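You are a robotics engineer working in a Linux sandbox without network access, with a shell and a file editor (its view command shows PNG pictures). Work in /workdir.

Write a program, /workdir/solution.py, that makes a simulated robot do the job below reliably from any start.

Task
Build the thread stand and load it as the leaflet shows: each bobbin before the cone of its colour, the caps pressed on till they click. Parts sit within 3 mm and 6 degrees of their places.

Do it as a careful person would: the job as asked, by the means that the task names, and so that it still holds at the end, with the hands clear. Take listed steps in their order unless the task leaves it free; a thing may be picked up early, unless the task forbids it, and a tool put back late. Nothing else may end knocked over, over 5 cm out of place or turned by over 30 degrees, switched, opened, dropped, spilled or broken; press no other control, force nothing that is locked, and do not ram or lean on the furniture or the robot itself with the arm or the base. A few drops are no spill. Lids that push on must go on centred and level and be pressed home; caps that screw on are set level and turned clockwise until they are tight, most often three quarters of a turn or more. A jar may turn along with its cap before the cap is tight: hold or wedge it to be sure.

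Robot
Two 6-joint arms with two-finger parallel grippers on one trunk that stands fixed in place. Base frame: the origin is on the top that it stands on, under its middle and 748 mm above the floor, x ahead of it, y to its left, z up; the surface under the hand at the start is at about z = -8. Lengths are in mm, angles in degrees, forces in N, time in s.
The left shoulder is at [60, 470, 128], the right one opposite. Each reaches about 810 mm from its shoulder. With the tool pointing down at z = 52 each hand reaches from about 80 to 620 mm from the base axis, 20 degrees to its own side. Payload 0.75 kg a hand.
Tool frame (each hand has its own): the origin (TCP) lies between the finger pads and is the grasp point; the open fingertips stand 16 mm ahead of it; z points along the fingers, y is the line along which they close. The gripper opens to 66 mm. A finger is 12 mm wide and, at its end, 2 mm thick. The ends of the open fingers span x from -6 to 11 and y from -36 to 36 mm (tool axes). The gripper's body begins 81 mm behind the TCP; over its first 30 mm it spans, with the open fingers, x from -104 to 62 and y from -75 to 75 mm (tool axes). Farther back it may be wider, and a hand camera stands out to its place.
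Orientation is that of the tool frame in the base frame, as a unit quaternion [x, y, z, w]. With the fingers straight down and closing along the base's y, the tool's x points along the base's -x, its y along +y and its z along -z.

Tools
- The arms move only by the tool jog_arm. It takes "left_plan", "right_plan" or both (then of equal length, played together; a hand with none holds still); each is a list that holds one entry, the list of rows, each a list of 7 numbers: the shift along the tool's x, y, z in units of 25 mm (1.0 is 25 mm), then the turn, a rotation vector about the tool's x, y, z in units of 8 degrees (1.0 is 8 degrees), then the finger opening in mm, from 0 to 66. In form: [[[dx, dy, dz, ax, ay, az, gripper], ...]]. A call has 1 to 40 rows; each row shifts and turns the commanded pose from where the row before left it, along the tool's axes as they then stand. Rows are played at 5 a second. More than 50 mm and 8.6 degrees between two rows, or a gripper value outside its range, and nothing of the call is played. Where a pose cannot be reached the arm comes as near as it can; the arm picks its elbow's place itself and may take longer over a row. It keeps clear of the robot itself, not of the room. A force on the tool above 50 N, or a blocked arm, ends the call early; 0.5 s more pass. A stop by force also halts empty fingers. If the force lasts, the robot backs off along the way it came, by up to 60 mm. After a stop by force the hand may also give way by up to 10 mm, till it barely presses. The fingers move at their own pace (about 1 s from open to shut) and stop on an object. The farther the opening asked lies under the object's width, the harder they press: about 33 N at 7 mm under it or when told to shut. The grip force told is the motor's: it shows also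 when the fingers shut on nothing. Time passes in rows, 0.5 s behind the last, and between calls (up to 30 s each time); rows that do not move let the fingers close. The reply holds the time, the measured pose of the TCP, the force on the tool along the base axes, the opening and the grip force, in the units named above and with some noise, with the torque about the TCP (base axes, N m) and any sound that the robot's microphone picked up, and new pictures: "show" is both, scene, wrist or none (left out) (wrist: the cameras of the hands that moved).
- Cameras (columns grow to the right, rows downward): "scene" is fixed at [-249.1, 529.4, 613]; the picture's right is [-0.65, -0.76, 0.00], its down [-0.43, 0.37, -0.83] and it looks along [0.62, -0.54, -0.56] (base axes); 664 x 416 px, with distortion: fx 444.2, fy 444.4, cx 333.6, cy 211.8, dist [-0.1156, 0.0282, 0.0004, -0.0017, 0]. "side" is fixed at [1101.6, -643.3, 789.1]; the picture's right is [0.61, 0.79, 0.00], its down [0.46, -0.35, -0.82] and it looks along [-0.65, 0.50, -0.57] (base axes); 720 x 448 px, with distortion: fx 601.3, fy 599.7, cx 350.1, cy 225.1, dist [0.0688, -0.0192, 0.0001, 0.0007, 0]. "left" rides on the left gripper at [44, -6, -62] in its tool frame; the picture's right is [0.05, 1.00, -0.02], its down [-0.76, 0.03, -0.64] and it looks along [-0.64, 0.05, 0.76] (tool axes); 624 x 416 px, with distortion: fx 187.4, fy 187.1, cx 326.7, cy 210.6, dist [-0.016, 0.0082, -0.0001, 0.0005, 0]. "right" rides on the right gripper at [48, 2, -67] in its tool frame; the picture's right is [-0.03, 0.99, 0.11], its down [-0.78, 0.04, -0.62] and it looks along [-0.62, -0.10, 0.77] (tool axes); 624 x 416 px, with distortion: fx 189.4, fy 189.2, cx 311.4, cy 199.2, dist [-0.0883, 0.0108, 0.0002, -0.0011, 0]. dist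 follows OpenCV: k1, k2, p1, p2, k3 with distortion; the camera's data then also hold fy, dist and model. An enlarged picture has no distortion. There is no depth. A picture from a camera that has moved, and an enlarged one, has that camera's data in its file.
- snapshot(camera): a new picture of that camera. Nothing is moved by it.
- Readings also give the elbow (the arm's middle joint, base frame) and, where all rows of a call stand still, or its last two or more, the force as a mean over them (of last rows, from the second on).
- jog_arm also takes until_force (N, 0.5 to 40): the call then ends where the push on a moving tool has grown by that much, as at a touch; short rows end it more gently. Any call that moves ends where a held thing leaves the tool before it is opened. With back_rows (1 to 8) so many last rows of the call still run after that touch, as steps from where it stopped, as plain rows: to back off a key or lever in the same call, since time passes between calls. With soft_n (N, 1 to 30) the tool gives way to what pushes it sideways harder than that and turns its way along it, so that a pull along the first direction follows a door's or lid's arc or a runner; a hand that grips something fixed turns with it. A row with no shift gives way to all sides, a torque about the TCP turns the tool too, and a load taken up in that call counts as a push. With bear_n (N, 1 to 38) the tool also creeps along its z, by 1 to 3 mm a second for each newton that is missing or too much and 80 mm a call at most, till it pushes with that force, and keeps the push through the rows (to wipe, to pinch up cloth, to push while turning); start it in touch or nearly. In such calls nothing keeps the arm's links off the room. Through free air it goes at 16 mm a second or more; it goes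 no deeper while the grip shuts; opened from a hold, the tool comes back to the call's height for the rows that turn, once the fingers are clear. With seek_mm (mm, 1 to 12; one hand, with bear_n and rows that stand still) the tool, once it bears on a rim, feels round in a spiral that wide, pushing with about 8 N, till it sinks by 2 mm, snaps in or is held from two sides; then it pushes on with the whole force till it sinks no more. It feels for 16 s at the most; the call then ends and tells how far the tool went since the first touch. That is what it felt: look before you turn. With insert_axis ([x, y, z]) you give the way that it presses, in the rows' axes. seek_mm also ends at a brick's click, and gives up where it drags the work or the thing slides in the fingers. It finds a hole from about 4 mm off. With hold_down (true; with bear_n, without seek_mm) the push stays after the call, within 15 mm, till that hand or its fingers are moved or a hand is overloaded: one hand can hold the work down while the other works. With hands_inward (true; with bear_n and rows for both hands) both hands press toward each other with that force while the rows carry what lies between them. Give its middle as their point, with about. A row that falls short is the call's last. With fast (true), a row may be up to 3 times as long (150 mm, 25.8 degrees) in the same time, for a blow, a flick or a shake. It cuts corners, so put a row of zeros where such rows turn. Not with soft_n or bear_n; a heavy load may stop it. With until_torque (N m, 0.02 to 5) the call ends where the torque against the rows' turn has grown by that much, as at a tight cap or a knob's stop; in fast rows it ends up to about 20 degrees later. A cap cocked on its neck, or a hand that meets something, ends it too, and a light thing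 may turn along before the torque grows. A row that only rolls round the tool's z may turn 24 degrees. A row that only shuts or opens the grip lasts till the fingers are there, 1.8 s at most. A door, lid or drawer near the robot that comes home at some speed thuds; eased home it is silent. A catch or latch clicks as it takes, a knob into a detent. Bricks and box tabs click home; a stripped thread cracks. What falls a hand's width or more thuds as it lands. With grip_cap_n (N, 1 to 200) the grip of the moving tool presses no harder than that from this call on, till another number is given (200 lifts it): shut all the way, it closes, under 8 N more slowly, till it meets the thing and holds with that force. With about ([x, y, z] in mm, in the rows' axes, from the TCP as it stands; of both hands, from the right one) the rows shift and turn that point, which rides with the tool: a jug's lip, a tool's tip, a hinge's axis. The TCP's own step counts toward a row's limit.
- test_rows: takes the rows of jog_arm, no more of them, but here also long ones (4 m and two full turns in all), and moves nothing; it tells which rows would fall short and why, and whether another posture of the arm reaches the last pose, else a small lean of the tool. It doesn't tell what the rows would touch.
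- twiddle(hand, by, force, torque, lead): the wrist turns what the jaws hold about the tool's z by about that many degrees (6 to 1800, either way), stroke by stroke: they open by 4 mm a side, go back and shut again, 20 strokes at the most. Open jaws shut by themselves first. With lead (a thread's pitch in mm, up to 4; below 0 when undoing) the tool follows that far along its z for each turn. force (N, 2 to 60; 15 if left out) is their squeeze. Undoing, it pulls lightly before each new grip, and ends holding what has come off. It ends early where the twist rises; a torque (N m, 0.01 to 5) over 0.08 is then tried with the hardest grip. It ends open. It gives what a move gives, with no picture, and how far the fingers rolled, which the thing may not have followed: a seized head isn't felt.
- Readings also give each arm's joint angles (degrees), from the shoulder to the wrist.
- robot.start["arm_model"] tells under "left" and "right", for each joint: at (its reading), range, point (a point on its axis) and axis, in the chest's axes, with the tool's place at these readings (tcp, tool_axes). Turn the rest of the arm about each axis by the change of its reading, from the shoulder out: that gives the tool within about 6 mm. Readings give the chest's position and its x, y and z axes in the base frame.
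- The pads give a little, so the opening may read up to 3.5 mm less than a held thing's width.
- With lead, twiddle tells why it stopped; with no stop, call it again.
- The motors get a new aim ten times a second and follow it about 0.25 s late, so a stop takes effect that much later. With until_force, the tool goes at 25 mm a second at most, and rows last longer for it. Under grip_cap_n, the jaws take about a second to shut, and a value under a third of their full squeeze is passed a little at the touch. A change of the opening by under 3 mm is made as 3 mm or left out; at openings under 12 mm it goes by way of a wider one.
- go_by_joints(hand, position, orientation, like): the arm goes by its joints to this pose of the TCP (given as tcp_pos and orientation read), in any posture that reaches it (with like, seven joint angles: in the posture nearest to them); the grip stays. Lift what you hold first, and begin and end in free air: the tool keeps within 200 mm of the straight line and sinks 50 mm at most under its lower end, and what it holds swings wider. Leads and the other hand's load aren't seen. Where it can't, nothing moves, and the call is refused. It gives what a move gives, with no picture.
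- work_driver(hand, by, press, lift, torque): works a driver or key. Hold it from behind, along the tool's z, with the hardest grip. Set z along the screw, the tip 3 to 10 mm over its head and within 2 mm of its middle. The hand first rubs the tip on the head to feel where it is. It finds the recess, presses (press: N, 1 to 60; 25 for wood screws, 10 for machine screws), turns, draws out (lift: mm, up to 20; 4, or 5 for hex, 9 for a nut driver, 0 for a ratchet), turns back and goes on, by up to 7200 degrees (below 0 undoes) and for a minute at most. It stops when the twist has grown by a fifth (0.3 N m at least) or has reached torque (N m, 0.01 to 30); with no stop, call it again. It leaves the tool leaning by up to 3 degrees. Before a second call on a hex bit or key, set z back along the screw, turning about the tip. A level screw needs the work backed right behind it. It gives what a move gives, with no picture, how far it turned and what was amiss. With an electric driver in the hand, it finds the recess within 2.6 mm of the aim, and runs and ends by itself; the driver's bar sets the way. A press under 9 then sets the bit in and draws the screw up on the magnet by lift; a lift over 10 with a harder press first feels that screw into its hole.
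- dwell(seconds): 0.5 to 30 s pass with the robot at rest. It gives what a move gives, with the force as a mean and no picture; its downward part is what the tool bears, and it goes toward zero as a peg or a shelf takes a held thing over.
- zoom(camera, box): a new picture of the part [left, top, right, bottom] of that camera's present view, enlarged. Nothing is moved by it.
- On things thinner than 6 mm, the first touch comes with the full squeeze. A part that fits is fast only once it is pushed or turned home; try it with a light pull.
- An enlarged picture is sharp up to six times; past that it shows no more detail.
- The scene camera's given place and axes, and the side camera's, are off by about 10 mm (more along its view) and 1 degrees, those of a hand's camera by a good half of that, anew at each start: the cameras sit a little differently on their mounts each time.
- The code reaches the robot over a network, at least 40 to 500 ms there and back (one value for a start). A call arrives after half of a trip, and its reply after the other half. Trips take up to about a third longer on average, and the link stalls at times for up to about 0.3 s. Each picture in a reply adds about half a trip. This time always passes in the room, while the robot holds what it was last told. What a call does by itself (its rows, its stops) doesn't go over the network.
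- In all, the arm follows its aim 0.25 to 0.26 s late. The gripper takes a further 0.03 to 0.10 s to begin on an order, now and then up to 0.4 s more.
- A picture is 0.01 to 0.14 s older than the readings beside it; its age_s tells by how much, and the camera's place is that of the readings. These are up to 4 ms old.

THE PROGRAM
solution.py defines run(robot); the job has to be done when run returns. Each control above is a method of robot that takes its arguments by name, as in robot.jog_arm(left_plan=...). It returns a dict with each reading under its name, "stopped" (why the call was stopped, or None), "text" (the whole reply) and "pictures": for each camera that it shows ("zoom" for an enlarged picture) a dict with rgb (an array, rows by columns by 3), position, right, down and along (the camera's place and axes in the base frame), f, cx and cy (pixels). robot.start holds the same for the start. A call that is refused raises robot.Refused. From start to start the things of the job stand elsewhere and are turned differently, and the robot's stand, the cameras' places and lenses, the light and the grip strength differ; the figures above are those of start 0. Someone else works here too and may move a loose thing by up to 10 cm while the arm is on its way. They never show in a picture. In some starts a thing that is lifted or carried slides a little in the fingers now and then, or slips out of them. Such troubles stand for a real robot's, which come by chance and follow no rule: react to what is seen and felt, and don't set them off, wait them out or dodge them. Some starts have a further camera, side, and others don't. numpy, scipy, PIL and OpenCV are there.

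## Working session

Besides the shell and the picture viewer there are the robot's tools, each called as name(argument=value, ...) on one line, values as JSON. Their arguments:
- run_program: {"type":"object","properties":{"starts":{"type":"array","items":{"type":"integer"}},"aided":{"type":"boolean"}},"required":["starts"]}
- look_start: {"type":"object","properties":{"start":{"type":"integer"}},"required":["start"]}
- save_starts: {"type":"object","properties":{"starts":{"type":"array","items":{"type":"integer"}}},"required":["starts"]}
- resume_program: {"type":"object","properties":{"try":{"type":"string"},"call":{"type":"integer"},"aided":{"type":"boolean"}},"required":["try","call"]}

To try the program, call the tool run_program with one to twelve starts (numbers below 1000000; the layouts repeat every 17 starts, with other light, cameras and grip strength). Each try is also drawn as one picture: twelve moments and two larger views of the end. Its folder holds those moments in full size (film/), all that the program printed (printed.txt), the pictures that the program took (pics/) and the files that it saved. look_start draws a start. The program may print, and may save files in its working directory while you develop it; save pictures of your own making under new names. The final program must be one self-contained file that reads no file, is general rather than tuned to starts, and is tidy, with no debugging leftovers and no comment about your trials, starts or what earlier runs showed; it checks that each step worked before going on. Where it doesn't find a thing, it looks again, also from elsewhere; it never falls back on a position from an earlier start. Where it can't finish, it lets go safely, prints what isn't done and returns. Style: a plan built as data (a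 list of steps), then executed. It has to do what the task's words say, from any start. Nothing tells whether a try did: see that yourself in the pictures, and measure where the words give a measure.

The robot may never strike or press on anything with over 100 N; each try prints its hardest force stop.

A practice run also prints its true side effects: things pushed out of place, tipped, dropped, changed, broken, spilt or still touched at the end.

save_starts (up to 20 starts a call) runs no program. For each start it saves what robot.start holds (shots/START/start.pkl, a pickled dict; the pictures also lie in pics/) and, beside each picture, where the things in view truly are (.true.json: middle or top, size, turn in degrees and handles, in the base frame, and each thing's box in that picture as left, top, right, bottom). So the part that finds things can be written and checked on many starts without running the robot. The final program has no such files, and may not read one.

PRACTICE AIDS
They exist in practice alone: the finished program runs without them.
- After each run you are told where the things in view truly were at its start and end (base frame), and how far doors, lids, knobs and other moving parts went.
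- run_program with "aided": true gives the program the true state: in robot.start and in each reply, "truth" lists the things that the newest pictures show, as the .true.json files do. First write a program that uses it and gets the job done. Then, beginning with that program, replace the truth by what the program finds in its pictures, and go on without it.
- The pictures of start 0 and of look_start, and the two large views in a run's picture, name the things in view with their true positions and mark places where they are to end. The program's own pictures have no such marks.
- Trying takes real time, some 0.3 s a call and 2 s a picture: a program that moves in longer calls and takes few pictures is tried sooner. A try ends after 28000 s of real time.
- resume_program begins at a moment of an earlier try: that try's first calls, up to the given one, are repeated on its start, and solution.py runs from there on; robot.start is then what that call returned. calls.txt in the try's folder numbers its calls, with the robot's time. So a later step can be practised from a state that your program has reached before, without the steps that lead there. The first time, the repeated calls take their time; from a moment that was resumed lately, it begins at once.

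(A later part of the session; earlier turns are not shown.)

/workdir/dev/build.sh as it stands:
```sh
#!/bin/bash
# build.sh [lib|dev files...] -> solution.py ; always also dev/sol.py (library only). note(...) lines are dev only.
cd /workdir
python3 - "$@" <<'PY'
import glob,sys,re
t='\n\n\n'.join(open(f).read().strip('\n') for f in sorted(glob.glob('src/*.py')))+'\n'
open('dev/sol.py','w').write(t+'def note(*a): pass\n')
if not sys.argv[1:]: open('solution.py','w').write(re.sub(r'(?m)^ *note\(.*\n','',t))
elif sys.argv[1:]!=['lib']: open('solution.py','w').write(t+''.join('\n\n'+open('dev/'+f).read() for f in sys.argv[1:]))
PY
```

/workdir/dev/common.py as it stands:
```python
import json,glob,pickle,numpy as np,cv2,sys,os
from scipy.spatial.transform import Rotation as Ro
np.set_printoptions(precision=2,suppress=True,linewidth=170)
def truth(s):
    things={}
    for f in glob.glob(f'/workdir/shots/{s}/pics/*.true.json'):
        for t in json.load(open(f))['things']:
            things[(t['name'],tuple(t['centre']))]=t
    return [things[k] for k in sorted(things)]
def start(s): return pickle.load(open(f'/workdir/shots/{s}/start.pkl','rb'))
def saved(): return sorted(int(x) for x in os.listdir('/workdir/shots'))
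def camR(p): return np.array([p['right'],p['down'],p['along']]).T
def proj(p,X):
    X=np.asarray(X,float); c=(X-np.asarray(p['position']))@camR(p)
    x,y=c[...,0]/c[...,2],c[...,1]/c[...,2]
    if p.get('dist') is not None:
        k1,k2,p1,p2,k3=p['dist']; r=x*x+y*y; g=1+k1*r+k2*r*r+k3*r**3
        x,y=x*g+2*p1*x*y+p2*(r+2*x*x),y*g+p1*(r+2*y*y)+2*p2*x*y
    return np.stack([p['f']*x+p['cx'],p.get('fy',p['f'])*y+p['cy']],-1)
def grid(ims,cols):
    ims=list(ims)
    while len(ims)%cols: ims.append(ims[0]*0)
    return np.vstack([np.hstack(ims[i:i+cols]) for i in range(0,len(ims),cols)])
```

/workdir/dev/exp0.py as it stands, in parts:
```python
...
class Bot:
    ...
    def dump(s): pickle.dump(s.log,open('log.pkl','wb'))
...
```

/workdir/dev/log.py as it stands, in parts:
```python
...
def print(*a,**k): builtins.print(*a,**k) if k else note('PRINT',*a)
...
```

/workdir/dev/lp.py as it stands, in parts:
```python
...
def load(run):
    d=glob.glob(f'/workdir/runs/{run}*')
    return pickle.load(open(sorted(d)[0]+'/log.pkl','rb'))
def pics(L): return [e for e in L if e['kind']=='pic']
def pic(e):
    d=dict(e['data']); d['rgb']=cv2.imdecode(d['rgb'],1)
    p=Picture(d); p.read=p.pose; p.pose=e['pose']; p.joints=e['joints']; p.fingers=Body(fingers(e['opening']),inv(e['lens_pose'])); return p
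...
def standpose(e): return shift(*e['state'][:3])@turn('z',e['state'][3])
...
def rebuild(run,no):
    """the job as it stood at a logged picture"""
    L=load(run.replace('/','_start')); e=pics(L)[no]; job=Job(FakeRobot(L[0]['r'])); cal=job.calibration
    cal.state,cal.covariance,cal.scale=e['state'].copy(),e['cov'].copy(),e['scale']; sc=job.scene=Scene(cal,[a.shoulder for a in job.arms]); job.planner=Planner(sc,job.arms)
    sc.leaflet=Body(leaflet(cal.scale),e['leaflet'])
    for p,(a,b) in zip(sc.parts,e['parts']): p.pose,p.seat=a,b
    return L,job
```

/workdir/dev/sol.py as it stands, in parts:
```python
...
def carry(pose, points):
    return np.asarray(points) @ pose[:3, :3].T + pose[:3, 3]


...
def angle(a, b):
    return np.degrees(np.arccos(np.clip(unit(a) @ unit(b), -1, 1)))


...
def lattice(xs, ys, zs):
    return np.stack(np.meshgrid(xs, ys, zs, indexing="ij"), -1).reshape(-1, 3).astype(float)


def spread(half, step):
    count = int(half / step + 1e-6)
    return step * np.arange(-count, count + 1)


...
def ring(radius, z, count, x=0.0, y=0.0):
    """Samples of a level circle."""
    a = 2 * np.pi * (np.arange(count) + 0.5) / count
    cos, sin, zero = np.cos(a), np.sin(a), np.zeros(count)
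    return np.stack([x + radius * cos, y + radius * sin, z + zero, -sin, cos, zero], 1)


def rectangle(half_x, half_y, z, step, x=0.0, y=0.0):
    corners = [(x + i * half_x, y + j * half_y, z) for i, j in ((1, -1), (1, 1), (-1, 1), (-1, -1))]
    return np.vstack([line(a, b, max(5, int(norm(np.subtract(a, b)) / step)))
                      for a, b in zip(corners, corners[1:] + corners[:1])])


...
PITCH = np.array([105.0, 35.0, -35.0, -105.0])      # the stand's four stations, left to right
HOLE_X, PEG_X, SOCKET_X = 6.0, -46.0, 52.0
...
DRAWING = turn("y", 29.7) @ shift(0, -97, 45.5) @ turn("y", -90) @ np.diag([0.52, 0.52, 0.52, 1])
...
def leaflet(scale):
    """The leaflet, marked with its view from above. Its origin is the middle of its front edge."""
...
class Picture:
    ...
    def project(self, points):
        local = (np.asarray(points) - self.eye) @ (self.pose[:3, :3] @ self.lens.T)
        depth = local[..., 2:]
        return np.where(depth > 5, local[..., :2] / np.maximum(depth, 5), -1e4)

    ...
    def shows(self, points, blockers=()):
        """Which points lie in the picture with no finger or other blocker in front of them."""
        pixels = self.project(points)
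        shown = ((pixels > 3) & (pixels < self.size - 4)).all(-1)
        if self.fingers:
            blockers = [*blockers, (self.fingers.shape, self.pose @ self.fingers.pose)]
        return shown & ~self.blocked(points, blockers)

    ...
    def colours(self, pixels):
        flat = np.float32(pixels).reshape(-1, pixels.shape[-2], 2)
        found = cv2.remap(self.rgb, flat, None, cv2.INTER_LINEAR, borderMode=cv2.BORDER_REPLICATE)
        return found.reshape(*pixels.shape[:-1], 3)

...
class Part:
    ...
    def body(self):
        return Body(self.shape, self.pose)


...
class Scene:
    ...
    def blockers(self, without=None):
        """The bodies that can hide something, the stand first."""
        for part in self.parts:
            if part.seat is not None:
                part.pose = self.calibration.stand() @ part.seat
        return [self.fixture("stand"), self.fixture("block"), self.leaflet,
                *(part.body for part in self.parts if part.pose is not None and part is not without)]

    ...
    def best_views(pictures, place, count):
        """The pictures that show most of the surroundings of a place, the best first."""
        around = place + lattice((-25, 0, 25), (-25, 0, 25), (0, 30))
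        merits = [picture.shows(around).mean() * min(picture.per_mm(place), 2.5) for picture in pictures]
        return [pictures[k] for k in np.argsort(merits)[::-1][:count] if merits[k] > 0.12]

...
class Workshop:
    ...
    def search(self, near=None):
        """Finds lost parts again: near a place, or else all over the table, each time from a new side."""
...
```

```bash
cd /workdir && cat src/60_job.py
```

```text
# --------------------------------------------------------------------------------------- job

# A step seats one part: its foot's place on the stand, how far it slides home, the hardest push (N)
# to give it, and the body that it goes on or into, with that body's place.
Step = namedtuple("Step", "kind colour seat depth push target target_place")
TRIES = 9       # for each step


def build_plan(colours):
    """The leaflet's steps, for the stations' colours from left to right."""
    stations, light, firm, origin = list(zip(colours, PITCH)), 10, 30, (0, 0, 0)
    mast = (SOCKET_X, 0, SOCKET - 20)
    return [
        *(Step("bobbin", colour, (PEG_X, y, 0), 14, light, "peg", (PEG_X, y, 0)) for colour, y in stations),
        *(Step("pin", "grey", (HOLE_X, y, -14), 14, firm, "stand", origin) for y in PITCH[::-1]),
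        *(Step("cone", colour, (HOLE_X, y, 4), 80, light, "pin", (HOLE_X, y, -14)) for colour, y in stations),
        *(Step("cap", "grey", (HOLE_X, y, 71), 13, 0, "pin", (HOLE_X, y, -14)) for y in PITCH[::-1]),
        Step("mast", "steel", mast, 20, firm, "socket", origin),
        Step("bar", "teal", (SOCKET_X, 0, SOCKET + 68), 14, firm, "spigot", mast),
    ]


def describe(step):
    station = f" at station {list(PITCH).index(step.seat[1]) + 1}" if step.seat[1] else ""
    return f"the {step.colour} {step.kind}{station}"


def aligned(shape, pose, like):
    """The part's pose, turned about its axis as near to another as its shape allows."""
    if pose[:3, 2] @ like[:3, 2] < 0 and shape.reversible:
        pose = pose @ shift(z=shape.height) @ turn("x", 180)
    spin = bearing((inv(pose) @ like)[:3, 1]) - 90
    return pose @ turn("z", spin if isinstance(shape, Lathe) else 180 * round(spin / 180))


class Handling:
    """One hand's dealing with one part, from taking it to letting it go."""

    def __init__(self, workshop, part, transfer):
        self.workshop, self.scene, self.calibration = workshop, workshop.scene, workshop.calibration
        self.part, self.arm, self.transfer = part, transfer.arm, transfer
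        self.load = Body(part.shape, inv(transfer.grasp))       # the part in the tool's frame
        self.width = HOLDS[part.kind].width * self.scene.scale
        self.unloaded = 0.0     # the upward force that is read with nothing under the hand

    @property
    def held(self):
        return Body(self.part.shape, self.arm.tool() @ self.load.pose)

    def close_in(self, tools, point):
        """Goes through these poses in turn, steering a point of the tool."""
        self.arm.glide(*tools[:2])
        for start, goal in zip(tools[1:], tools[2:]):
            note("      off", (carry(self.arm.tool(), point) - carry(start, point)))
            self.arm.steer(start, goal, point)

    def pick(self):
        """Takes the part after a last look at it, and lifts it."""
        arm, part, (_, _, grasp, planned, opening) = self.arm, self.part, self.transfer
        back = stand_off(part.shape, grasp)
        arm.order = opening
        part.tried.append(planned)
        self.workshop.travel(arm, planned @ back)
        sighting = self.scene.examine(part.kind, part.pose, arm.look(around(part.body.corners, 18)), 14, part)
        note("pick", part, arm.name, self.transfer.cost, sighting.support, offset(inv(part.pose) @ sighting.pose)[:3], "tilt", 180 - angle(grasp[:3, 2], UP), grasp[2, 0] < 0)
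        if sighting.support < part.need or part.colour not in sighting.colours:
            part.need = max(part.need - 0.07, 0.3)
            raise Trouble("it is not where it was seen")
        if sighting.support > 0.53:
            part.pose = sighting.pose
        tool = aligned(part.shape, part.pose, planned @ inv(grasp)) @ grasp
        self.close_in([tool @ shift(z=-gap) for gap in (-back[2, 3] - 4, 15, 6, 0)], PADS)
        note("  at", offset(inv(tool) @ arm.tool())[:3])
        arm.grip(0)
        if abs(arm.opening + 1.5 - self.width) > 4.5:
            note("  width", arm.opening, self.width)
            arm.grip(opening)
            arm.glide(tool @ back)
            raise Trouble("the fingers missed it")
        part.pose = None
        arm.glide(shift(z=30) @ arm.tool())

    def measure(self, picture):
        """Finds the part in the fingers, where it may have slid or swung. Tells if it showed."""
        (shape, pose), tool = self.held, self.arm.tool()
        pads, blockers = tool @ shift(*PADS), self.scene.blockers()
        picture.fingers = Body(fingers(self.arm.opening + 4), picture.fingers.pose)
        slides, found = lattice(spread(20, 1), [0], spread(24, 1)), []
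        for swing in spread(30, 200 / shape.radius):
            swung = pads @ turn("y", swing) @ inv(pads) @ pose
            moves = slides @ tool[:3, :3].T
            scores = scan([picture], Body(shape, swung), moves, 0.8, blockers)
            scores -= 0.002 * (norm(slides, axis=1) + abs(swing))
            found.append((scores.max(), shift(*moves[scores.argmax()]) @ swung))
        starts = [pose] + [start for _, start in sorted(found, key=first, reverse=True)[:3]]
        doubt = leeway(2, 0.5, 2, 0.3 + 20 / shape.radius, 3, 0.3 + 20 / shape.radius)
        matches = [fit(picture, Body(shape, start), pads, doubt, 2.5, blockers) for start in starts]
        best = max(matches, key=lambda match: match.support + 0.03 * (match is matches[0]))
        note("  load", best.support, best.count, offset(inv(pose) @ best.pose))
        if best.support < 0.52:
            return False
        self.load = Body(shape, inv(tool) @ best.pose)
        return True

    def placing(self, pose, depth):
        """The tool's pose for putting the part there as it is now held; the fingertips may land first."""
        for short in (1, 4, 9, 16):
            _, tool = self.workshop.planner.placing(self.arm, self.part, shift(z=short) @ pose, depth,
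                                                    inv(self.load.pose), 4 if short == 1 else np.inf)
            if tool is not None:
                return shift(z=-short) @ tool
        raise Trouble("the hand cannot put it there")

    def beside(self, step, side):
        """The tool's pose for holding the part near its seat, on this side if it can, with both in view."""
        arm, obstacles = self.arm, self.scene.obstacles()
        seat, depth = self.scene.on_stand(step.seat), step.depth * self.scene.scale
        over, mouth = shift(z=depth + 20) @ self.placing(seat, depth), around(carry(seat, depth * UP), 9)

        def awkwardness(step_aside):
            tool, view = over @ shift(*step_aside), arm.full_view
            way = [shift(z=z) @ tool for z in (0, 25, 50)] + [over]
            danger = hand_risk(way, arm.opening, obstacles, 4) + load_risk(way, self.load, obstacles, 8)
            view.pose = tool @ arm.lens_pose()
            hidden = view.blocked(mouth, [(fingers(arm.opening + 4), tool),
                                          (self.load.shape, tool @ self.load.pose)])
            return (strain(arm, [tool]) + 5 * danger + 1.5 * hidden.mean() + norm(step_aside) / 60
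                    - 0.2 * side * np.sign(step_aside[1]) + 0.8 * (step_aside[1] == 0))

        gaps = self.width / 2 + np.array([16, 24])
        return over @ shift(*min(lattice((0, -12), [0, *gaps, *-gaps], [0]), key=awkwardness))

    def line_up(self, step, side):
        """Holds the part beside its seat and measures both. Gives the seat's pose, or None."""
        arm, scene, calibration = self.arm, self.scene, self.calibration
        self.workshop.travel(arm, self.beside(step, side), self.load)
        calibration.loosen_stand(1.5)
        picture, (stand, *others) = arm.look(), scene.blockers()
        stand_seen = any(arm.observe(picture, stand.shape, calibration.stand, reach, 0.7, [self.held, *others])
                         is not None for reach in (4, 12))
        seat = scene.on_stand(step.seat)
        mouth = carry(seat, step.depth * scene.scale * UP)
        near = self.held.corners if step.kind != "bar" else around(self.held.middle, 35)
        picture = arm.look(np.vstack([around(near, 10), around([mouth, mouth - 20 * UP], 18)]))
        load_seen = self.measure(picture)
        support, move = self.find_target(picture, step, mouth)
        note("  target", support, 0, move, "stand", stand_seen, offset(inv(stand.pose) @ calibration.stand())[[0, 1, 5]])
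        if support < (0.5 if stand_seen else 0.6):
            self.workshop.find_stand(arm, self.load)
            return None
        return shift(*move) @ seat if load_seen and angle(self.held.pose[:3, 2], UP) < 8 else None

    def find_target(self, picture, step, mouth):
        """How well the body shows that the part goes on or into, and how far off its mouth is."""
        target = Body(self.scene.shapes[step.target], self.scene.on_stand(step.target_place))
        blockers = [body for body in (self.held, *self.scene.blockers()[1:])
                    if norm(body.middle - target.middle) > 0.5]
        moves, found = lattice(spread(5, 0.5), spread(5, 0.5), [0]), []
        scores = scan([picture], target, moves, 0.6, blockers) - 0.01 * norm(moves, axis=1)
        for move in (0 * UP, moves[scores.argmax()]):
            match = fit(picture, Body(target.shape, shift(*move) @ target.pose), shift(*mouth + move),
                        leeway(1, 1, 1, 0.3, 0.3, 0.3), 3 - min(norm(move), 1.5), blockers)
            found.append((match.support - 0.08 * move.any(), move + match.step[:3]))
        return max(found, key=first)

    def height(self, point, place):
        """How far a point of the tool is above a place."""
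        return carry(self.arm.tool(), point)[2] - place[2]

    def poise(self, point, place):
        """Brings a point of the tool from a little above a place to just over it."""
        arm, forces = self.arm, [self.arm.force[2]]
        for count in range(30):
            gap, miss = self.height(point, place), norm(arm.arc_miss(point, place)[0])
            forces += [arm.force[2]] * bool(gap > 2.5)
            if gap < 1 or gap < 4 and miss < 0.4 + 0.03 * count:
                break
            arm.creep(point, place, np.clip(gap - 3 - min(miss, 2), 0, 4))
        note("    poise", count, gap, arm.arc_miss(point, place)[0], arm.force, max(forces))
        self.unloaded = max(forces)

    @property
    def thrust(self):
        """How hard the hand presses down (N)."""
        return self.arm.force[2] - self.unloaded

    def lower(self, point, place, trim=True):
        """Lowers a point of the tool gently to a place. Tells whether it got there unhindered."""
        for _ in range(20):
            gap = self.height(point, place)
            if gap < 0 or self.thrust > 3.5:
                break
            self.arm.creep(point, place + (gap - 3) * UP if trim else None, min(gap + 1, 3))
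        return self.height(point, place) < 0

    def press(self, point, place, force, done):
        """Presses a point of the tool on a place, harder up to a force (N) till done; then eases off."""
        arm, rest, resting_thrust = self.arm, self.arm.inverse(self.arm.aim), self.thrust
        for _ in range(12):
            if done() or self.thrust > force - 2:
                break
            arm.creep(point, place, push=min(force - self.thrust, 5))
            note("      push", self.thrust, carry(arm.tool(), point) - place)
        note("   press", force, self.thrust, carry(arm.tool(), point) - place)
        arm.drive([rest], 10)
        arm.creep(point, push=min(1 - resting_thrust, 0))

    def enter(self, seat, depth):
        """Lowers the part into the mouth of its seat and on down. Tells whether it went in."""
        arm, foot, mouth = self.arm, self.load.pose[:3, 3], carry(seat, depth * UP)
        goal = aligned(self.part.shape, seat, self.held.pose) @ inv(self.load.pose)
        sag = np.clip(20 - self.height(foot, mouth), 0, 8)
        arm.glide(*(shift(z=depth + sag + gap) @ goal for gap in (21, 12)))
        self.poise(foot, mouth)
        for radius in (0, 2, 3.5):
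            if radius:
                arm.wiggle(foot, mouth, radius)
            self.lower(foot, mouth - 5.5 * UP, trim=False)
            note("  wiggle" if radius else "  peck", self.held.pose[:3, 3] - mouth, self.thrust, angle(self.held.pose[:3, 2], UP))
            if self.height(foot, mouth) < -5:
                break
        if self.height(foot, mouth) > -2.8:
            arm.glide(shift(z=20) @ arm.tool())
            return False
        if depth > 40:
            self.lower(foot, mouth - 10 * UP)
            arm.glide(shift(z=12) @ goal, pace=6)
        self.lower(foot, seat[:3, 3] - UP)
        return True

    def miss(self, seat):
        """Looks how far the held part is off its seat, sideways and upward."""
        self.measure(self.arm.look(around(self.held.corners, 15)))
        x, y, z = self.held.pose[:3, 3] - seat[:3, 3]
        note("  miss", np.array([x, y, z]), angle(self.held.pose[:3, 2], UP))
        return np.hypot(x, y), z

    def seat(self, step):
        """Puts the held part on its seat, pushes it home and lets go."""
        arm, depth = self.arm, step.depth * self.scene.scale
        for attempt, (x, y) in enumerate([(0, 0)] * 3 + list(ring(0.9, 0, 5)[[0, 2, 4, 1, 3], :2])):
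            seat = self.line_up(step, (-1, 1)[attempt % 2])
            arm.clicked = False
            if seat is None or not self.enter(shift(x, y) @ seat, depth):
                continue
            aside, high = self.miss(seat)
            if arm.clicked or aside < 6 and high < depth - 4:
                break
            arm.glide(shift(z=depth + 15) @ arm.tool())
        else:
            raise Trouble("it does not go onto its seat")
        foot, home = self.load.pose[:3, 3], seat[:3, 3]
        self.press(foot, home, step.push, lambda: self.thrust > step.push / 4 and self.height(foot, home) < 2.2)
        note("  home", self.held.pose[:3, 3] - seat[:3, 3], arm.clicked)
        self.part.seat = self.scene.scaled(*step.seat)
        self.let_go()

    def click_home(self):
        """Presses on the seated cap with shut fingers, if it has not clicked yet. Tells if it has."""
        arm, tip, bodies = self.arm, PADS + 8 * UP, self.scene.obstacles()
        top = carry(self.calibration.stand() @ self.part.seat, self.part.shape.height * UP)

        def awkwardness(tool):
            return (strain(arm, [shift(z=30) @ tool]) + price(hand_risk([shift(z=9) @ tool], 0, bodies))
                    + (angle(tool[:3, 2], -UP) / 30) ** 2)

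        tool = min((pointing(top, bearing(top - arm.shoulder) + swing, tilt) @ shift(*-tip)
                    for tilt in range(0, 50, 5) for swing in spread(45, 15)), key=awkwardness)
        for force in (36, 42, 42):
            if arm.clicked:
                break
            self.workshop.travel(arm, shift(z=25) @ tool)
            arm.grip(0)
            arm.glide(shift(z=12) @ tool)
            self.poise(tip, top + 2 * UP)
            self.lower(tip, top - 4 * UP)
            with contextlib.suppress(Trouble):      # a stop by force only ends this push
                self.press(tip, carry(arm.tool(), tip), force, lambda: arm.clicked)
            arm.glide(shift(z=30) @ tool)
            note("  click_home", force, arm.clicked)
        return arm.clicked

    def put_down(self, rest):
        """Sets the held part down in this pose."""
        tool = self.placing(rest, 0)
        self.workshop.travel(self.arm, shift(z=35) @ tool, self.load)
        self.measure(self.arm.look(around(self.held.corners, 15)))
        tool = aligned(self.part.shape, rest, self.held.pose) @ inv(self.load.pose)
        self.arm.glide(*(shift(z=gap) @ tool for gap in (28, 14)))
        self.unloaded = self.arm.force[2] + 1
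        self.lower(PADS, carry(tool, PADS) - 3 * UP)
        self.arm.creep(PADS, push=min(1 - self.thrust, 0))
        self.part.pose = rest
        self.let_go()

    def release(self):
        """Frees the hand: sets the part down on the tray if it is still held."""
        for _, rest in sorted(self.workshop.planner.rests(self.part, self.held.middle), key=first):
            with contextlib.suppress(Trouble):
                if self.arm.holding:
                    self.put_down(rest)
        if self.arm.order == 0:
            self.arm.grip(self.width + 11)
            self.arm.glide(self.arm.tool() @ shift(z=-30))

    def clings(self):
        """Looks whether the part has gone along with one of the opened fingers."""
        picture, tool = self.arm.look(around(self.held.corners, 15)), self.arm.tool()
        moves = lattice(spread(5, 1), spread(6, 0.5), spread(4, 1))
        scores = scan([picture], self.held, moves @ tool[:3, :3].T, 0.8)
        note("  free", moves[scores.argmax()], scores.max())
        return abs(moves[scores.argmax(), 1]) > 2.2

    def let_go(self):
        """Opens the fingers, rolls them free of a part that clings to one, and draws back."""
        arm, width = self.arm, self.arm.opening
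        arm.grip(width + 9)
        for roll in (16, 24) if self.part.kind in ("bobbin", "cone", "cap") else ():
            if not self.clings():
                break
            arm.grip(width + 5)
            arm.drive([arm.inverse(arm.aim) + [0, 0, 0, 0, 0, way * roll] for way in (1, -1, 0)], 10)
            arm.grip(width + 9)
        arm.grip(width + 13)
        arm.glide(arm.tool() @ stand_off(self.part.shape, inv(self.load.pose)))


class Job(Workshop):
    """Carries out the steps, each until it is seen to have worked."""

    def __init__(self, robot):
        super().__init__(robot)
        self.seated = {}        # the part of each step that is done
        self.unclicked = []
        self.handling = None

    def way_for(self, planner, step, parts):
        """A part to take, its transfer and the pose to put it down in (None for the seat); or None."""
        seat, best, limit = self.scene.on_stand(step.seat), None, 12.0
        for part in sorted(parts, key=lambda part: -part.pose[2, 2]):
            transfer = planner.transfer(part, part.pose, seat, step.depth, limit)
            if transfer:
                best, limit = (part, transfer, None), transfer.cost
        for part in parts if limit > 2 else ():
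            relay = planner.relay(part, seat, step.depth, limit - 0.5 if best else 20)
            if relay:
                return part, relay[1], relay[0]
        return best

    def choose(self, step):
        """The next thing to do for a step; if its part is hemmed in, a neighbour is moved first."""
        loose = [part for part in self.scene.parts if part.seat is None and part.pose is not None]
        parts = [part for part in loose if (part.kind, part.colour) == (step.kind, step.colour)]
        if not parts:
            self.search()
            raise Trouble("it is not found")
        gaps = {other: min(part.body.clearance(other.body.corners).min() for part in parts)
                for other in loose if other not in parts}
        for planner in (self.planner, Planner(self.scene, self.arms, bearable=4.0)):
            way = self.way_for(planner, step, parts)
            if way:
                return way
            for other in sorted(gaps, key=gaps.get):
                away = gaps[other] < 35 and planner.clear_away(other)
                if away:
                    return other, away[1], away[0]
        raise Trouble("no hand can bring it")

    def sits(self, part, step, arm=None):
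        """Whether the part shows on the step's seat, to this hand as it stands or else from elsewhere."""
        for bias in [None] * bool(arm) + [-25, 25]:
            if bias == -25:
                self.find_stand()
            seat = self.scene.on_stand(step.seat)
            area = around(Body(part.shape, seat).corners, 18)
            if bias:
                arm = self.aim_at(area, step.seat[2] + part.shape.height + 130, bias, 35)
            sighting = self.scene.judge(part.kind, seat, [arm.look(area)], 5, part)
            miss = offset(inv(seat) @ aligned(part.shape, sighting.pose, seat))
            note("  sits", part, bias, sighting.support, miss)
            if sighting.support > 0.52 and norm(miss[:2]) < 5.5 and max(abs(miss[2]), norm(miss[3:])) < 4.5:
                return True
        return False

    def recover(self, handling, step):
        """After a mishap: frees the hand and finds the part again, which may have fallen on its seat."""
        part, seat = handling.part, self.scene.on_stand(step.seat)
        near = handling.held.middle if part.pose is None else part.body.middle
        over_seat = part.pose is None and norm(near[:2] - seat[:2, 3]) < 15
        part.pose = part.seat = None
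        handling.release()
        if part.pose is not None:
            near, part.pose = part.body.middle, None
        elif over_seat and self.sits(part, step):
            part.pose = self.scene.on_stand(step.seat)
        self.search(near)

    def carry_out(self, step):
        """Makes one try at a step, or brings its part to where the next try can take it."""
        part, transfer, rest = self.choose(step)
        handling = self.handling = Handling(self, part, transfer)
        try:
            handling.pick()
            if rest is not None:
                note("  relay", (inv(self.calibration.tray()) @ rest)[:3, 2:].T.ravel())
                handling.put_down(rest)
                return
            handling.seat(step)
            if not self.sits(part, step, transfer.arm):
                raise Trouble("it does not sit on its seat")
            if step.kind == "cap" and not handling.click_home():
                self.unclicked.append(step)
        except Trouble as trouble:
            note("TROUBLE", part, trouble)
            self.recover(handling, step)
            raise
        self.seated[step] = part

    def inspect(self):
        """Looks whether the seated parts that show still sit; those that do not count as lost."""
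        self.find_stand()
        scene = self.scene
        area = around(np.vstack([scene.blockers()[0].corners,
                                 *(part.body.corners for part in self.seated.values())]), 25)
        picture = self.aim_at(area, 250, 0, 40).look(area)
        covered = {(step.target, step.target_place) for step in self.seated}
        for step, part in list(self.seated.items()):
            if (step.kind, step.seat) not in covered:
                sighting = scene.judge(part.kind, part.pose, [picture], 4, part)
                note("inspect", part, sighting.support, offset(inv(part.pose) @ sighting.pose))
                if sighting.support < 0.55 and not self.sits(part, step):
                    part.pose = part.seat = None
                    del self.seated[step]

    def work_through(self, plan):
        """Does the steps in their order; one that keeps failing waits for the others of its kind."""
        tries = dict.fromkeys(plan, 0)
        while left := [step for step in plan if step not in self.seated]:
            step = min((step for step in left if step.kind == left[0].kind), key=lambda step: tries[step] // 3)
            if tries[step] == TRIES:
                raise Trouble(f"{describe(step)} keeps failing")
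            tries[step] += 1
            try:
                self.carry_out(step)
            except Trouble as trouble:
                print(f"Trying again, {describe(step)}: {trouble}")
            if len(self.seated) == len(plan) or tries[step] % 3 == 0:
                with contextlib.suppress(Trouble):
                    self.inspect()

    def undone(self, plan):
        """Names what is not done."""
        return [*(describe(step) for step in plan if step not in self.seated),
                *(f"the click of {describe(step)}" for step in self.unclicked)]

    def withdraw(self):
        """Leaves the hands empty and clear of the work."""
        for arm in sorted(self.arms, key=lambda arm: arm is not self.busy):
            with contextlib.suppress(Trouble):
                if arm.holding:
                    self.handling.release()
                self.travel(arm, self.parking(arm))


def run(robot):
    job = plan = None
    try:
        job = Job(robot)
        views = job.calibrate()
        plan = build_plan(job.read_leaflet())
        job.take_stock(views)
        job.work_through(plan)
    except Trouble as trouble:
        print("Giving up:", trouble)
    if job:
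        job.withdraw()
    undone = job.undone(plan) if plan else ["all of the job"]
    print("Not done: " + "; ".join(undone) if undone else "The stand is built and loaded.")
```

```bash
cd /workdir && cat dev/hue.py; cat dev/lp.py; cat dev/log.py; cat dev/s.py; ls runs | tail -40
```

```text
from lp import *
import lp,re
from collections import defaultdict
np.set_printoptions(precision=0,suppress=True,linewidth=220)
ld=lp.load; H=defaultdict(list); S=defaultdict(list); LH=[];LW=[]
def chroma(c):
    c=np.vstack([np.ones((1,3)),c]); ch=c@np.exp(2j*np.pi*np.arange(3)/3)/(c.max(1)+15); return ch[abs(ch)>=np.percentile(abs(ch),85)].mean(),np.median(abs(ch))
for d in sorted(glob.glob('/workdir/runs/02[23457]_*')+glob.glob('/workdir/runs/019_*')):
    run=d.split('/')[-1]; L=ld(run); E=pics(L); lp.load=lambda r:L
    e=next(e for e in E if e['tag']=='read_leaflet'); P=pic(e)
    sc_=float(re.search(r'leaflet (\d\.\d+)',open(d+'/o.txt').read())[1]); sh=leaflet(min(np.arange(.9,1.08,.015),key=lambda s:abs(s-sc_))); pose=E[e['no']+1]['leaflet']
    col=lambda pts:(lambda q:P.colours(P.project(q))[P.shows(q)])(carry(pose,sh.scale*carry(DRAWING,pts[:,:3])))
    w=np.median(col(rectangle(73,155,0,10)),0); cs=[col(ring(6.5,0,12,PEG_X,y)) for y in PITCH]
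    LH.append([np.degrees(np.angle(chroma(c)[0])) for c in cs]); LW.append([np.degrees(np.angle(chroma(c*200/w)[0])) for c in cs]+[100*abs(chroma(c*200/w)[0]) for c in cs])
    if run.endswith('193'): print(w,LH[-1],LW[-1]); continue
    no=next(e['no'] for e in E if e['tag']=='pick'); _,job=rebuild(run,no); sc=job.scene; Ps=[pic(e) for e in E[:no] if e['tag']=='survey']
    for p in sc.parts:
        if p.pose is None: continue
        pts=carry(p.pose,p.shape.inside); v,m=chroma(np.vstack([q.colours(q.project(pts))[q.shows(pts,sc.blockers(p))] for q in sc.best_views(Ps,p.body.middle,2) or Ps[:1]]))
        k=p.colour+' '+p.kind; H[k].append((np.degrees(np.angle(v))+60)%360-60); S[k].append((100*abs(v),100*m))
print(np.percentile(LH,[0,50,100],axis=0)); print(np.percentile(LW,[0,50,100],axis=0))
for k in H: print(k,np.percentile(H[k],[0,5,50,95,100]),np.percentile(S[k],[0,50,100],axis=0).T.ravel())
# helpers for logged pictures
from common import *
import sol
from sol import *
def load(run):
    d=glob.glob(f'/workdir/runs/{run}*')
    return pickle.load(open(sorted(d)[0]+'/log.pkl','rb'))
def pics(L): return [e for e in L if e['kind']=='pic']
def pic(e):
    d=dict(e['data']); d['rgb']=cv2.imdecode(d['rgb'],1)
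    p=Picture(d); p.read=p.pose; p.pose=e['pose']; p.joints=e['joints']; p.fingers=Body(fingers(e['opening']),inv(e['lens_pose'])); return p
def bgr(p): return np.ascontiguousarray(np.uint8(np.clip(p.rgb,0,255))[:,:,::-1])
def label(im,t):
    im=np.ascontiguousarray(im); cv2.putText(im,t,(3,14),0,.45,(0,0,0),3);cv2.putText(im,t,(3,14),0,.45,(0,255,255),1); return im
class FakeRobot:
    Refused=KeyError
    def __init__(s,start): s.start=start
    def go_by_joints(s,**k): pass
def rig(L):
    cal=Calibration(); r=FakeRobot(L[0]['r']); return cal,{n:Arm(r,n,cal) for n in('left','right')}
def draw(im,p,body,col=(0,0,255),k=1,blockers=()):
    px=p.outline(body,blockers)[1]
    for u,v in px: cv2.circle(im,(int((u+.5)*k*16-8),int((v+.5)*k*16-8)),14,col,-1,cv2.LINE_AA,4)
    return im
def big(p,k): return cv2.resize(bgr(p),None,fx=k,fy=k,interpolation=cv2.INTER_CUBIC)
def tri(obs):
    A=np.zeros((3,3));b=np.zeros(3)
    for p,uv in obs:
        d=unit(p.rays(np.array([uv],float))[0]); M=np.eye(3)-np.outer(d,d); A+=M; b+=M@p.eye
    return np.linalg.solve(A,b)
def onz(p,uv,z):
    d=p.rays(np.array([uv],float))[0]; return p.eye+d*(z-p.eye[2])/d[2]
def standpose(e): return shift(*e['state'][:3])@turn('z',e['state'][3])
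RUNS=[f'011_start{s}' for s in range(102,111)]+[f'012_start{s}' for s in range(111,119)]
def recal(L):
    E=pics(L); cal,A=rig(L); st=E[-1]['state']; st=st.copy() if len(st)==48 else np.r_[st[:5],st[[0,1,3]],st[5:]]; cal.state=st.copy(); stand=kit(1)['stand']; lm=furnishings(1)['landmarks']; o=''
    for e in E:
        if e['tag'] not in('cal','survey'): continue
        a=A[e['hand']]; p=a.register(pic(e))
        if e['tag']=='cal': a.observe_fingers(p)
        o+=' '+'.S'[a.observe(p,stand,cal.stand,4,.7) is not None]+'.T'[a.observe(p,lm,cal.tray,5,.6,[Body(stand,cal.stand())]) is not None]
    cal.note=o
    return cal,A
def crop(p,px,w,t=''):
    c=(px.min(0)+px.max(0))/2; k=w/(np.ptp(px,axis=0).max()*1.25)
    M=np.array([[-k,0,w/2+k*c[0]],[0,-k,w/2+k*c[1]]]); im=cv2.warpAffine(bgr(p),M,(w,w),flags=cv2.INTER_CUBIC); im=np.uint8(255*(im/255.)**.7)
    for u,v in px@M[:,:2].T+M[:,2]: cv2.circle(im,(int(u*16),int(v*16)),20,(255,255,0),-1,cv2.LINE_AA,4)
    return label(im,t)
def rebuild(run,no):
    """the job as it stood at a logged picture"""
    L=load(run.replace('/','_start')); e=pics(L)[no]; job=Job(FakeRobot(L[0]['r'])); cal=job.calibration
    cal.state,cal.covariance,cal.scale=e['state'].copy(),e['cov'].copy(),e['scale']; sc=job.scene=Scene(cal,[a.shoulder for a in job.arms]); job.planner=Planner(sc,job.arms)
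    sc.leaflet=Body(leaflet(cal.scale),e['leaflet'])
    for p,(a,b) in zip(sc.parts,e['parts']): p.pose,p.seat=a,b
    return L,job
# ---- dev logging
import pickle, time, traceback
np.set_printoptions(precision=1,suppress=True,linewidth=190)
LOG=[]; OUT=open('o.txt','w'); STATE={'calls':0,'t':0,'p':0}
def fmt(v):
    if isinstance(v,np.ndarray) and v.ndim==1: return '['+' '.join('%.1f'%x for x in v)+']'
    return '%.2f'%v if isinstance(v,(float,np.floating)) else str(v)
def note(*a): print('[%d p%d]'%(STATE['calls'],STATE['p']-1),*map(fmt,a),file=OUT,flush=True)
say=note; MAXCALLS=2200; MAXPICS=280
import resource, builtins
def print(*a,**k): builtins.print(*a,**k) if k else note('PRINT',*a)
class Spy:
    def __init__(s,r): s.r=r; s.start=r.start; s.Refused=r.Refused; s.truth=r.start.get('truth')
    def __getattr__(s,n):
        def f(**k):
            if STATE['calls']>MAXCALLS or STATE['p']>MAXPICS: raise SystemExit('dev cut-off')
            z=getattr(s.r,n)(**k); STATE['calls']+=1; STATE['t']=z.get('time',STATE['t']); s.last=z
            if z.get('truth'): s.truth=z['truth']
            if n not in('zoom','snapshot'):
                ex=[l for l in z['text'].split('\n') if not l.startswith(('left_','right_','time','chest','stops so far')) and 'joints allow' not in l]
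                if ex: note('   !!',[e[:160] for e in ex])
            return z
        return f
_look=Arm.look
def look(s,*a,**k):
    p=_look(s,*a,**k); d=dict(s.robot.last['pictures']['zoom']); d['rgb']=cv2.imencode('.png',d['rgb'])[1]
    p.no=STATE['p']; STATE['p']+=1; sc=STATE['job'].scene
    LOG.append(dict(kind='pic',no=p.no,call=STATE['calls'],hand=s.name,data=d,pose=p.pose,joints=p.joints,opening=s.opening,lens_pose=s.lens_pose(),state=s.calibration.state.copy(),cov=s.calibration.covariance.copy(),scale=s.calibration.scale,truth=s.robot.truth,tag=traceback.extract_stack()[-2].name,fits=[],parts=sc and [(q.pose,q.seat) for q in sc.parts],leaflet=sc and sc.leaflet.pose))
    p.entry=LOG[-1]
    return p
Arm.look=look
_play=Arm.play
def play(s,aims,**k):
    try: return _play(s,aims,**k)
    finally: LOG.append(dict(kind='move',call=STATE['calls'],hand=s.name,aim=s.inverse(aims[-1]),joints=s.joints,force=s.force,torque=s.robot.last.get(s.name+'_wrist_torque'),opening=s.opening,order=s.order,rows=len(aims),lead=s.lead.copy(),rising=s.rising.copy(),tags=[f.name for f in traceback.extract_stack()[-6:-1]]))
Arm.play=play
_fit=fit
def fit(picture,body,pivot,covariance,reach,blockers=(),start=None):
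    m=_fit(picture,body,pivot,covariance,reach,blockers,start)
    if hasattr(picture,'entry') and picture.no==STATE['p']-1 and len(picture.entry['fits'])<5:
        sc=STATE['job'].scene; name=sc and next((n for n,v in sc.shapes.items() if v is body.shape),None)
        picture.entry['fits'].append(dict(px=picture.outline(Body(body.shape,m.pose),blockers)[1],support=m.support,name=name,pose=m.pose,start=body.pose,cam=picture.pose))
    return m
_init=Job.__init__
def init(s,r): STATE['job']=s; _init(s,r)
Job.__init__=init
_run=run
def run(robot):
    robot=Spy(robot); LOG.append(dict(kind='start',r=dict(robot.start)))
    try: _run(robot)
    except SystemExit: note('CUT')
    finally: note('end cpu %.0f t %.0f mem %d'%(time.process_time(),STATE['t'],resource.getrusage(0).ru_maxrss/1024)); pickle.dump(LOG,open('log.pkl','wb'))
# s.py run... : one line per run: pecks per part, troubles
import sys,re,glob
for a in sys.argv[1:]:
  for f in sorted(glob.glob('/workdir/runs/'+a.replace('/','_start')+'*/o.txt')):
    o=f.split('/')[3][4:]+':'
    for l in open(f):
        m=re.match(r'\[(\d+) p(-?\d+)\] +(\S+) ?(.*)',l)
        if not m: continue
        c,p,k,r=m.groups(); w=r.split()
        if k=='pick': o+=f' {w[1][:2]}'+(f'(t{float(w[-2]):.0f})' if float(w[-2])>45 else '')
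        elif k=='target': o+='.'
        elif k=='peck': o=o[:-1]+'|'
        elif k=='wiggle': o+='w'
        elif k=='relay': o+='>'
        elif k=='free' and abs(float(w[1]))>2.2: o+='C'
        elif k=='CUT' or k=='PRINT' and w[0]!='Trying': o+=' '+k[0]+':'+r[:50]
        elif k=='click_home': o+='K'+w[1][0]
        elif k=='sits' and w[2]!='None': o+='?'
        elif k=='TROUBLE': o+=f'<{c} p{p} {" ".join(w[2:])[:28]}>'
        elif k=='search': o+=f' S{w[0]}'
        elif k=='end': o+=f' [{c} calls {r}]'
    print(o[:700])
022_start145
022_start147
022_start149
022_start150
022_start152
023_start153
023_start155
023_start156
023_start158
023_start159
023_start161
023_start163
023_start164
024_start0
024_start126
024_start165
024_start168
024_start171
024_start174
024_start177
024_start183
025_start177
025_start179
025_start180
025_start181
025_start184
025_start185
025_start186
025_start190
026_start181
027_start181
027_start187
027_start188
027_start189
027_start191
027_start192
027_start193
027_start194
028_start194
029_start194
```

```bash
cd /workdir/dev && ./build.sh lib && cat > hue2.py <<'E'
from lp import *
import lp,re
np.set_printoptions(precision=2,suppress=True,linewidth=220)
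out={}
ld=lp.load
for d in sorted(glob.glob('/workdir/runs/02[23457]_*')+glob.glob('/workdir/runs/019_*')):
    run=d.split('/')[-1]; L=ld(run); E=pics(L); lp.load=lambda r:L
    e=next(e for e in E if e['tag']=='read_leaflet'); P=pic(e)
    sc_=float(re.search(r'leaflet (\d\.\d+)',open(d+'/o.txt').read())[1]); sh=leaflet(min(np.arange(.9,1.08,.015),key=lambda s:abs(s-sc_))); pose=E[e['no']+1]['leaflet']
    col=lambda pts:(lambda q:P.colours(P.project(q))[P.shows(q)])(carry(pose,sh.scale*carry(DRAWING,pts[:,:3])))
    o=out[run]=dict(paper=np.median(col(rectangle(73,155,0,10)),0),discs=[col(ring(6.5,0,12,PEG_X,y)) for y in PITCH],parts=[])
    st=standpose(e); top=carry(st,e['scale']*lattice(spread(55,11),spread(130,13),[0]))
    for h in('left','right'):
        cs=[]
        for q in E:
            if q['tag']=='calibrate' and q['hand']==h:
                p=pic(q); s=p.shows(top)
                if s.sum()>20: cs.append(np.median(p.colours(p.project(top))[s],0))
        o[h]=np.array(cs)
    try: no=next(e['no'] for e in E if e['tag']=='pick')
    except StopIteration: continue
    _,job=rebuild(run,no); sc=job.scene; Ps=[]
    for q in E[:no]:
        if q['tag']=='survey': Ps.append(pic(q)); Ps[-1].hand=q['hand']
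    for p in sc.parts:
        if p.pose is None: continue
        pts=carry(p.pose,p.shape.inside)
        o['parts'].append((p.colour,p.kind,[(q.hand,q.colours(q.project(pts))[q.shows(pts,sc.blockers(p))]) for q in sc.best_views(Ps,p.body.middle,2) or Ps[:1]]))
pickle.dump(out,open('hue2.pkl','wb'))
for r,o in out.items(): print(r,o['paper'].round(),np.median(o['right'][2:],0).round(),np.median(o['right'][2:],0)/o['paper']/(np.median(o['right'][2:],0)/o['paper']).mean(),np.median(o['left'][2:],0).round())
E
python3 hue2.py
```

```text
019_start119 [235. 198. 175.] [241. 204. 168.] [1.02 1.02 0.95] [232. 208. 173.]
019_start121 [200. 192. 159.] [244. 247. 219.] [0.94 0.99 1.07] [242. 249. 220.]
019_start122 [209. 200. 181.] [248. 238. 204.] [1.02 1.02 0.97] [247. 235. 204.]
019_start126 [178. 181. 160.] [206. 207. 173.] [1.03 1.02 0.96] [207. 215. 175.]
019_start131 [204. 183. 159.] [231. 212. 178.] [1.   1.02 0.98] [240. 213. 171.]
019_start134 [190. 184. 156.] [224. 218. 178.] [1.01 1.01 0.98] [255. 248. 197.]
022_start137 [215. 196. 172.] [251. 227. 183.] [1.03 1.03 0.94] [253. 225. 183.]
022_start140 [253. 228. 209.] [254. 223. 194.] [1.04 1.01 0.96] [248. 241. 223.]
022_start143 [168. 163. 142.] [214. 200. 159.] [1.06 1.02 0.92] [219. 196. 148.]
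022_start145 [254. 240. 202.] [255. 248. 204.] [0.99 1.02 0.99] [255. 248. 212.]
022_start147 [205. 186. 180.] [234. 211. 186.] [1.03 1.03 0.94] [226. 210. 188.]
022_start149 [179. 166. 158.] [212. 200. 174.] [1.02 1.04 0.95] [233. 214. 182.]
022_start150 [196. 178. 152.] [220. 197. 162.] [1.02 1.01 0.97] [250. 219. 176.]
022_start152 [178. 169. 134.] [219. 211. 154.] [1.02 1.03 0.95] [219. 216. 162.]
023_start153 [196. 181. 157.] [246. 235. 188.] [1.   1.04 0.96] [244. 228. 179.]
023_start155 [212. 194. 174.] [252. 229. 194.] [1.02 1.02 0.96] [244. 227. 195.]
023_start156 [195. 187. 158.] [224. 214. 169.] [1.03 1.02 0.95] [183. 184. 148.]
023_start158 [189. 182. 163.] [250. 245. 202.] [1.01 1.03 0.95] [239. 224. 181.]
023_start159 [246. 224. 187.] [249. 245. 201.] [0.96 1.03 1.01] [255. 255. 244.]
023_start161 [185. 170. 140.] [232. 217. 164.] [1.02 1.03 0.95] [157. 146. 108.]
023_start163 [205. 184. 162.] [238. 206. 171.] [1.04 1.01 0.95] [222. 190. 157.]
023_start164 [254. 230. 202.] [254. 226. 193.] [1.02 1.   0.98] [254. 242. 205.]
024_start0 [179. 182. 167.] [211. 216. 185.] [1.02 1.02 0.96] [226. 213. 174.]
024_start126 [178. 181. 160.] [206. 207. 173.] [1.03 1.02 0.96] [208. 216. 177.]
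024_start165 [216. 200. 199.] [253. 246. 234.] [0.99 1.03 0.99] [249. 239. 238.]
024_start168 [239. 218. 180.] [238. 238. 205.] [0.93 1.01 1.06] [238. 239. 206.]
024_start171 [182. 162. 132.] [250. 218. 169.] [1.03 1.01 0.96] [209. 182. 142.]
024_start174 [253. 241. 218.] [254. 253. 221.] [0.98 1.02 0.99] [255. 255. 238.]
024_start177 [235. 205. 163.] [254. 231. 175.] [0.99 1.03 0.98] [240. 215. 158.]
024_start183 [187. 160. 137.] [227. 200. 162.] [1.   1.03 0.97] [227. 197. 157.]
025_start177 [235. 204. 162.] [254. 231. 174.] [0.99 1.03 0.98] [240. 214. 158.]
025_start179 [190. 175. 157.] [230. 210. 173.] [1.03 1.02 0.94] [237. 216. 178.]
025_start180 [206. 174. 156.] [252. 219. 183.] [1.01 1.03 0.96] [215. 184. 152.]
025_start181 [199. 173. 150.] [251. 216. 180.] [1.02 1.01 0.97] [206. 173. 146.]
025_start184 [206. 198. 158.] [219. 223. 173.] [0.97 1.03 1.  ] [236. 232. 182.]
025_start185 [184. 162. 158.] [240. 213. 189.] [1.02 1.04 0.94] [222. 200. 180.]
025_start186 [254. 210. 185.] [255. 255. 228.] [0.87 1.05 1.07] [239. 235. 216.]
025_start190 [176. 166. 164.] [225. 221. 204.] [0.99 1.04 0.97] [237. 217. 194.]
027_start181 [200. 173. 150.] [251. 216. 180.] [1.02 1.01 0.97] [218. 185. 156.]
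027_start187 [223. 192. 161.] [241. 207. 163.] [1.02 1.02 0.95] [247. 210. 165.]
027_start188 [249. 227. 202.] [232. 207. 171.] [1.04 1.02 0.95] [248. 228. 196.]
027_start189 [199. 163. 146.] [253. 212. 170.] [1.02 1.04 0.93] [254. 218. 180.]
027_start191 [228. 216. 190.] [254. 247. 208.] [1.   1.02 0.98] [255. 255. 219.]
027_start192 [218. 205. 185.] [249. 242. 204.] [1.   1.03 0.97] [255. 248. 206.]
027_start193 [194. 146. 127.] [242. 190. 150.] [1.01 1.05 0.95] [229. 194. 162.]
027_start194 [242. 222. 192.] [255. 255. 236.] [0.92 1.   1.07] [254. 254. 248.]
```

```bash
cd /workdir/dev && cat > hue3.py <<'E'
import pickle,numpy as np
from collections import defaultdict
np.set_printoptions(precision=0,suppress=True,linewidth=220)
out=pickle.load(open('hue2.pkl','rb'))
def chroma(c):
    c=np.vstack([np.ones((1,3)),c]); ch=c@np.exp(2j*np.pi*np.arange(3)/3)/(c.max(1)+15); return ch[abs(ch)>=np.percentile(abs(ch),85)].mean(),np.median(abs(ch))
for mode in('none','stand'):
    H=defaultdict(list); S=defaultdict(list); print(mode)
    for r,o in out.items():
        g={h:(lambda w:w.mean()/w)(np.median(o[h][2:],0)) if mode=='stand' else 1 for h in('left','right')}
        items=[(c+' '+k,np.vstack([x*g[h] for h,x in v])) for c,k,v in o['parts']]+[('leaf '+n,c*g['right']) for n,c in zip(('red','yellow','green','blue'),o['discs'])]
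        for k,c in items:
            v,m=chroma(c); H[k].append((np.degrees(np.angle(v))+60)%360-60); S[k].append((100*abs(v),100*m))
    for k in H: print('  ',k,np.percentile(H[k],[0,5,50,95,100]),np.percentile(S[k],[0,5,50,95,100],axis=0).T.ravel())
E
python3 hue3.py
```

```text
none
   red bobbin [-10.  -5.  -0.   8.  11.] [52. 55. 62. 72. 74. 32. 39. 53. 67. 69.]
   yellow bobbin [35. 37. 44. 51. 55.] [44. 51. 62. 68. 73. 12. 30. 48. 59. 65.]
   green bobbin [ 99. 100. 118. 131. 135.] [32. 35. 41. 47. 48. 23. 27. 33. 37. 40.]
   blue bobbin [219. 220. 226. 233. 237.] [27. 32. 44. 55. 61. 17. 23. 36. 51. 59.]
   red cone [-7. -7.  0.  7. 11.] [55. 57. 61. 67. 69. 31. 32. 41. 47. 48.]
   yellow cone [40. 40. 44. 51. 56.] [50. 57. 63. 66. 70. 27. 35. 44. 52. 54.]
   green cone [ 92.  98. 113. 128. 134.] [28. 31. 36. 42. 43. 10. 15. 20. 28. 33.]
   blue cone [218. 219. 226. 231. 232.] [24. 28. 40. 49. 57. 13. 15. 22. 31. 37.]
   grey pin [-47.  -2.  23. 165. 285.] [ 2.  6. 19. 34. 44.  2.  4. 14. 29. 39.]
   grey cap [-58.  -1.  23.  89. 294.] [ 4.  6. 17. 27. 32.  3.  5. 12. 22. 30.]
   steel mast [22. 24. 29. 39. 41.] [34. 36. 45. 52. 56. 14. 16. 25. 39. 40.]
   teal bar [124. 124. 174. 189. 191.] [ 0.  0. 43. 59. 63.  0.  0. 35. 53. 57.]
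   leaf red [ -6.  -3.   3.   8. 124.] [ 0. 49. 55. 61. 63.  0. 47. 53. 59. 61.]
   leaf yellow [30. 34. 40. 46. 47.] [51. 53. 60. 66. 67. 48. 50. 58. 63. 66.]
   leaf green [ 75.  95. 106. 123. 129.] [23. 24. 30. 35. 37. 22. 23. 29. 34. 36.]
   leaf blue [217. 222. 232. 239. 262.] [19. 21. 27. 34. 40. 17. 20. 26. 33. 38.]
stand
   red bobbin [-15. -11.  -4.   5.   6.] [48. 49. 58. 69. 70. 29. 32. 46. 61. 63.]
   yellow bobbin [38. 40. 47. 53. 55.] [35. 47. 57. 65. 70.  4. 16. 36. 53. 59.]
   green bobbin [106. 111. 132. 145. 150.] [32. 32. 38. 45. 46. 20. 23. 29. 34. 38.]
   blue bobbin [225. 225. 228. 233. 235.] [39. 45. 52. 62. 64. 31. 37. 46. 59. 62.]
   red cone [-15. -14.  -6.   3.   6.] [48. 52. 55. 63. 65. 23. 25. 33. 39. 41.]
   yellow cone [42. 45. 48. 52. 55.] [48. 48. 57. 62. 64. 16. 24. 34. 42. 45.]
   green cone [115. 123. 136. 151. 170.] [27. 28. 34. 39. 40. 12. 14. 22. 27. 30.]
   blue cone [225. 225. 228. 231. 234.] [42. 44. 52. 56. 60. 22. 25. 34. 43. 44.]
   grey pin [-57.  -7. 229. 284. 299.] [ 1.  6. 15. 26. 31.  2.  6. 10. 21. 28.]
   grey cap [-59. -10. 233. 258. 299.] [ 5.  8. 14. 20. 26.  6.  6. 10. 16. 20.]
   steel mast [20. 21. 29. 34. 37.] [23. 26. 33. 46. 48. 10. 10. 15. 25. 30.]
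   teal bar [124. 124. 190. 199. 201.] [ 0.  0. 48. 64. 65.  0.  0. 43. 58. 59.]
   leaf red [-15. -13.  -2.   3. 124.] [ 0. 42. 49. 55. 58.  0. 39. 46. 54. 56.]
   leaf yellow [34. 39. 43. 48. 50.] [44. 45. 54. 61. 62. 39. 42. 51. 58. 60.]
   leaf green [100. 114. 135. 145. 155.] [21. 23. 26. 30. 31. 20. 22. 25. 29. 30.]
   leaf blue [226. 227. 230. 236. 240.] [32. 34. 40. 44. 46. 32. 32. 39. 43. 45.]
```

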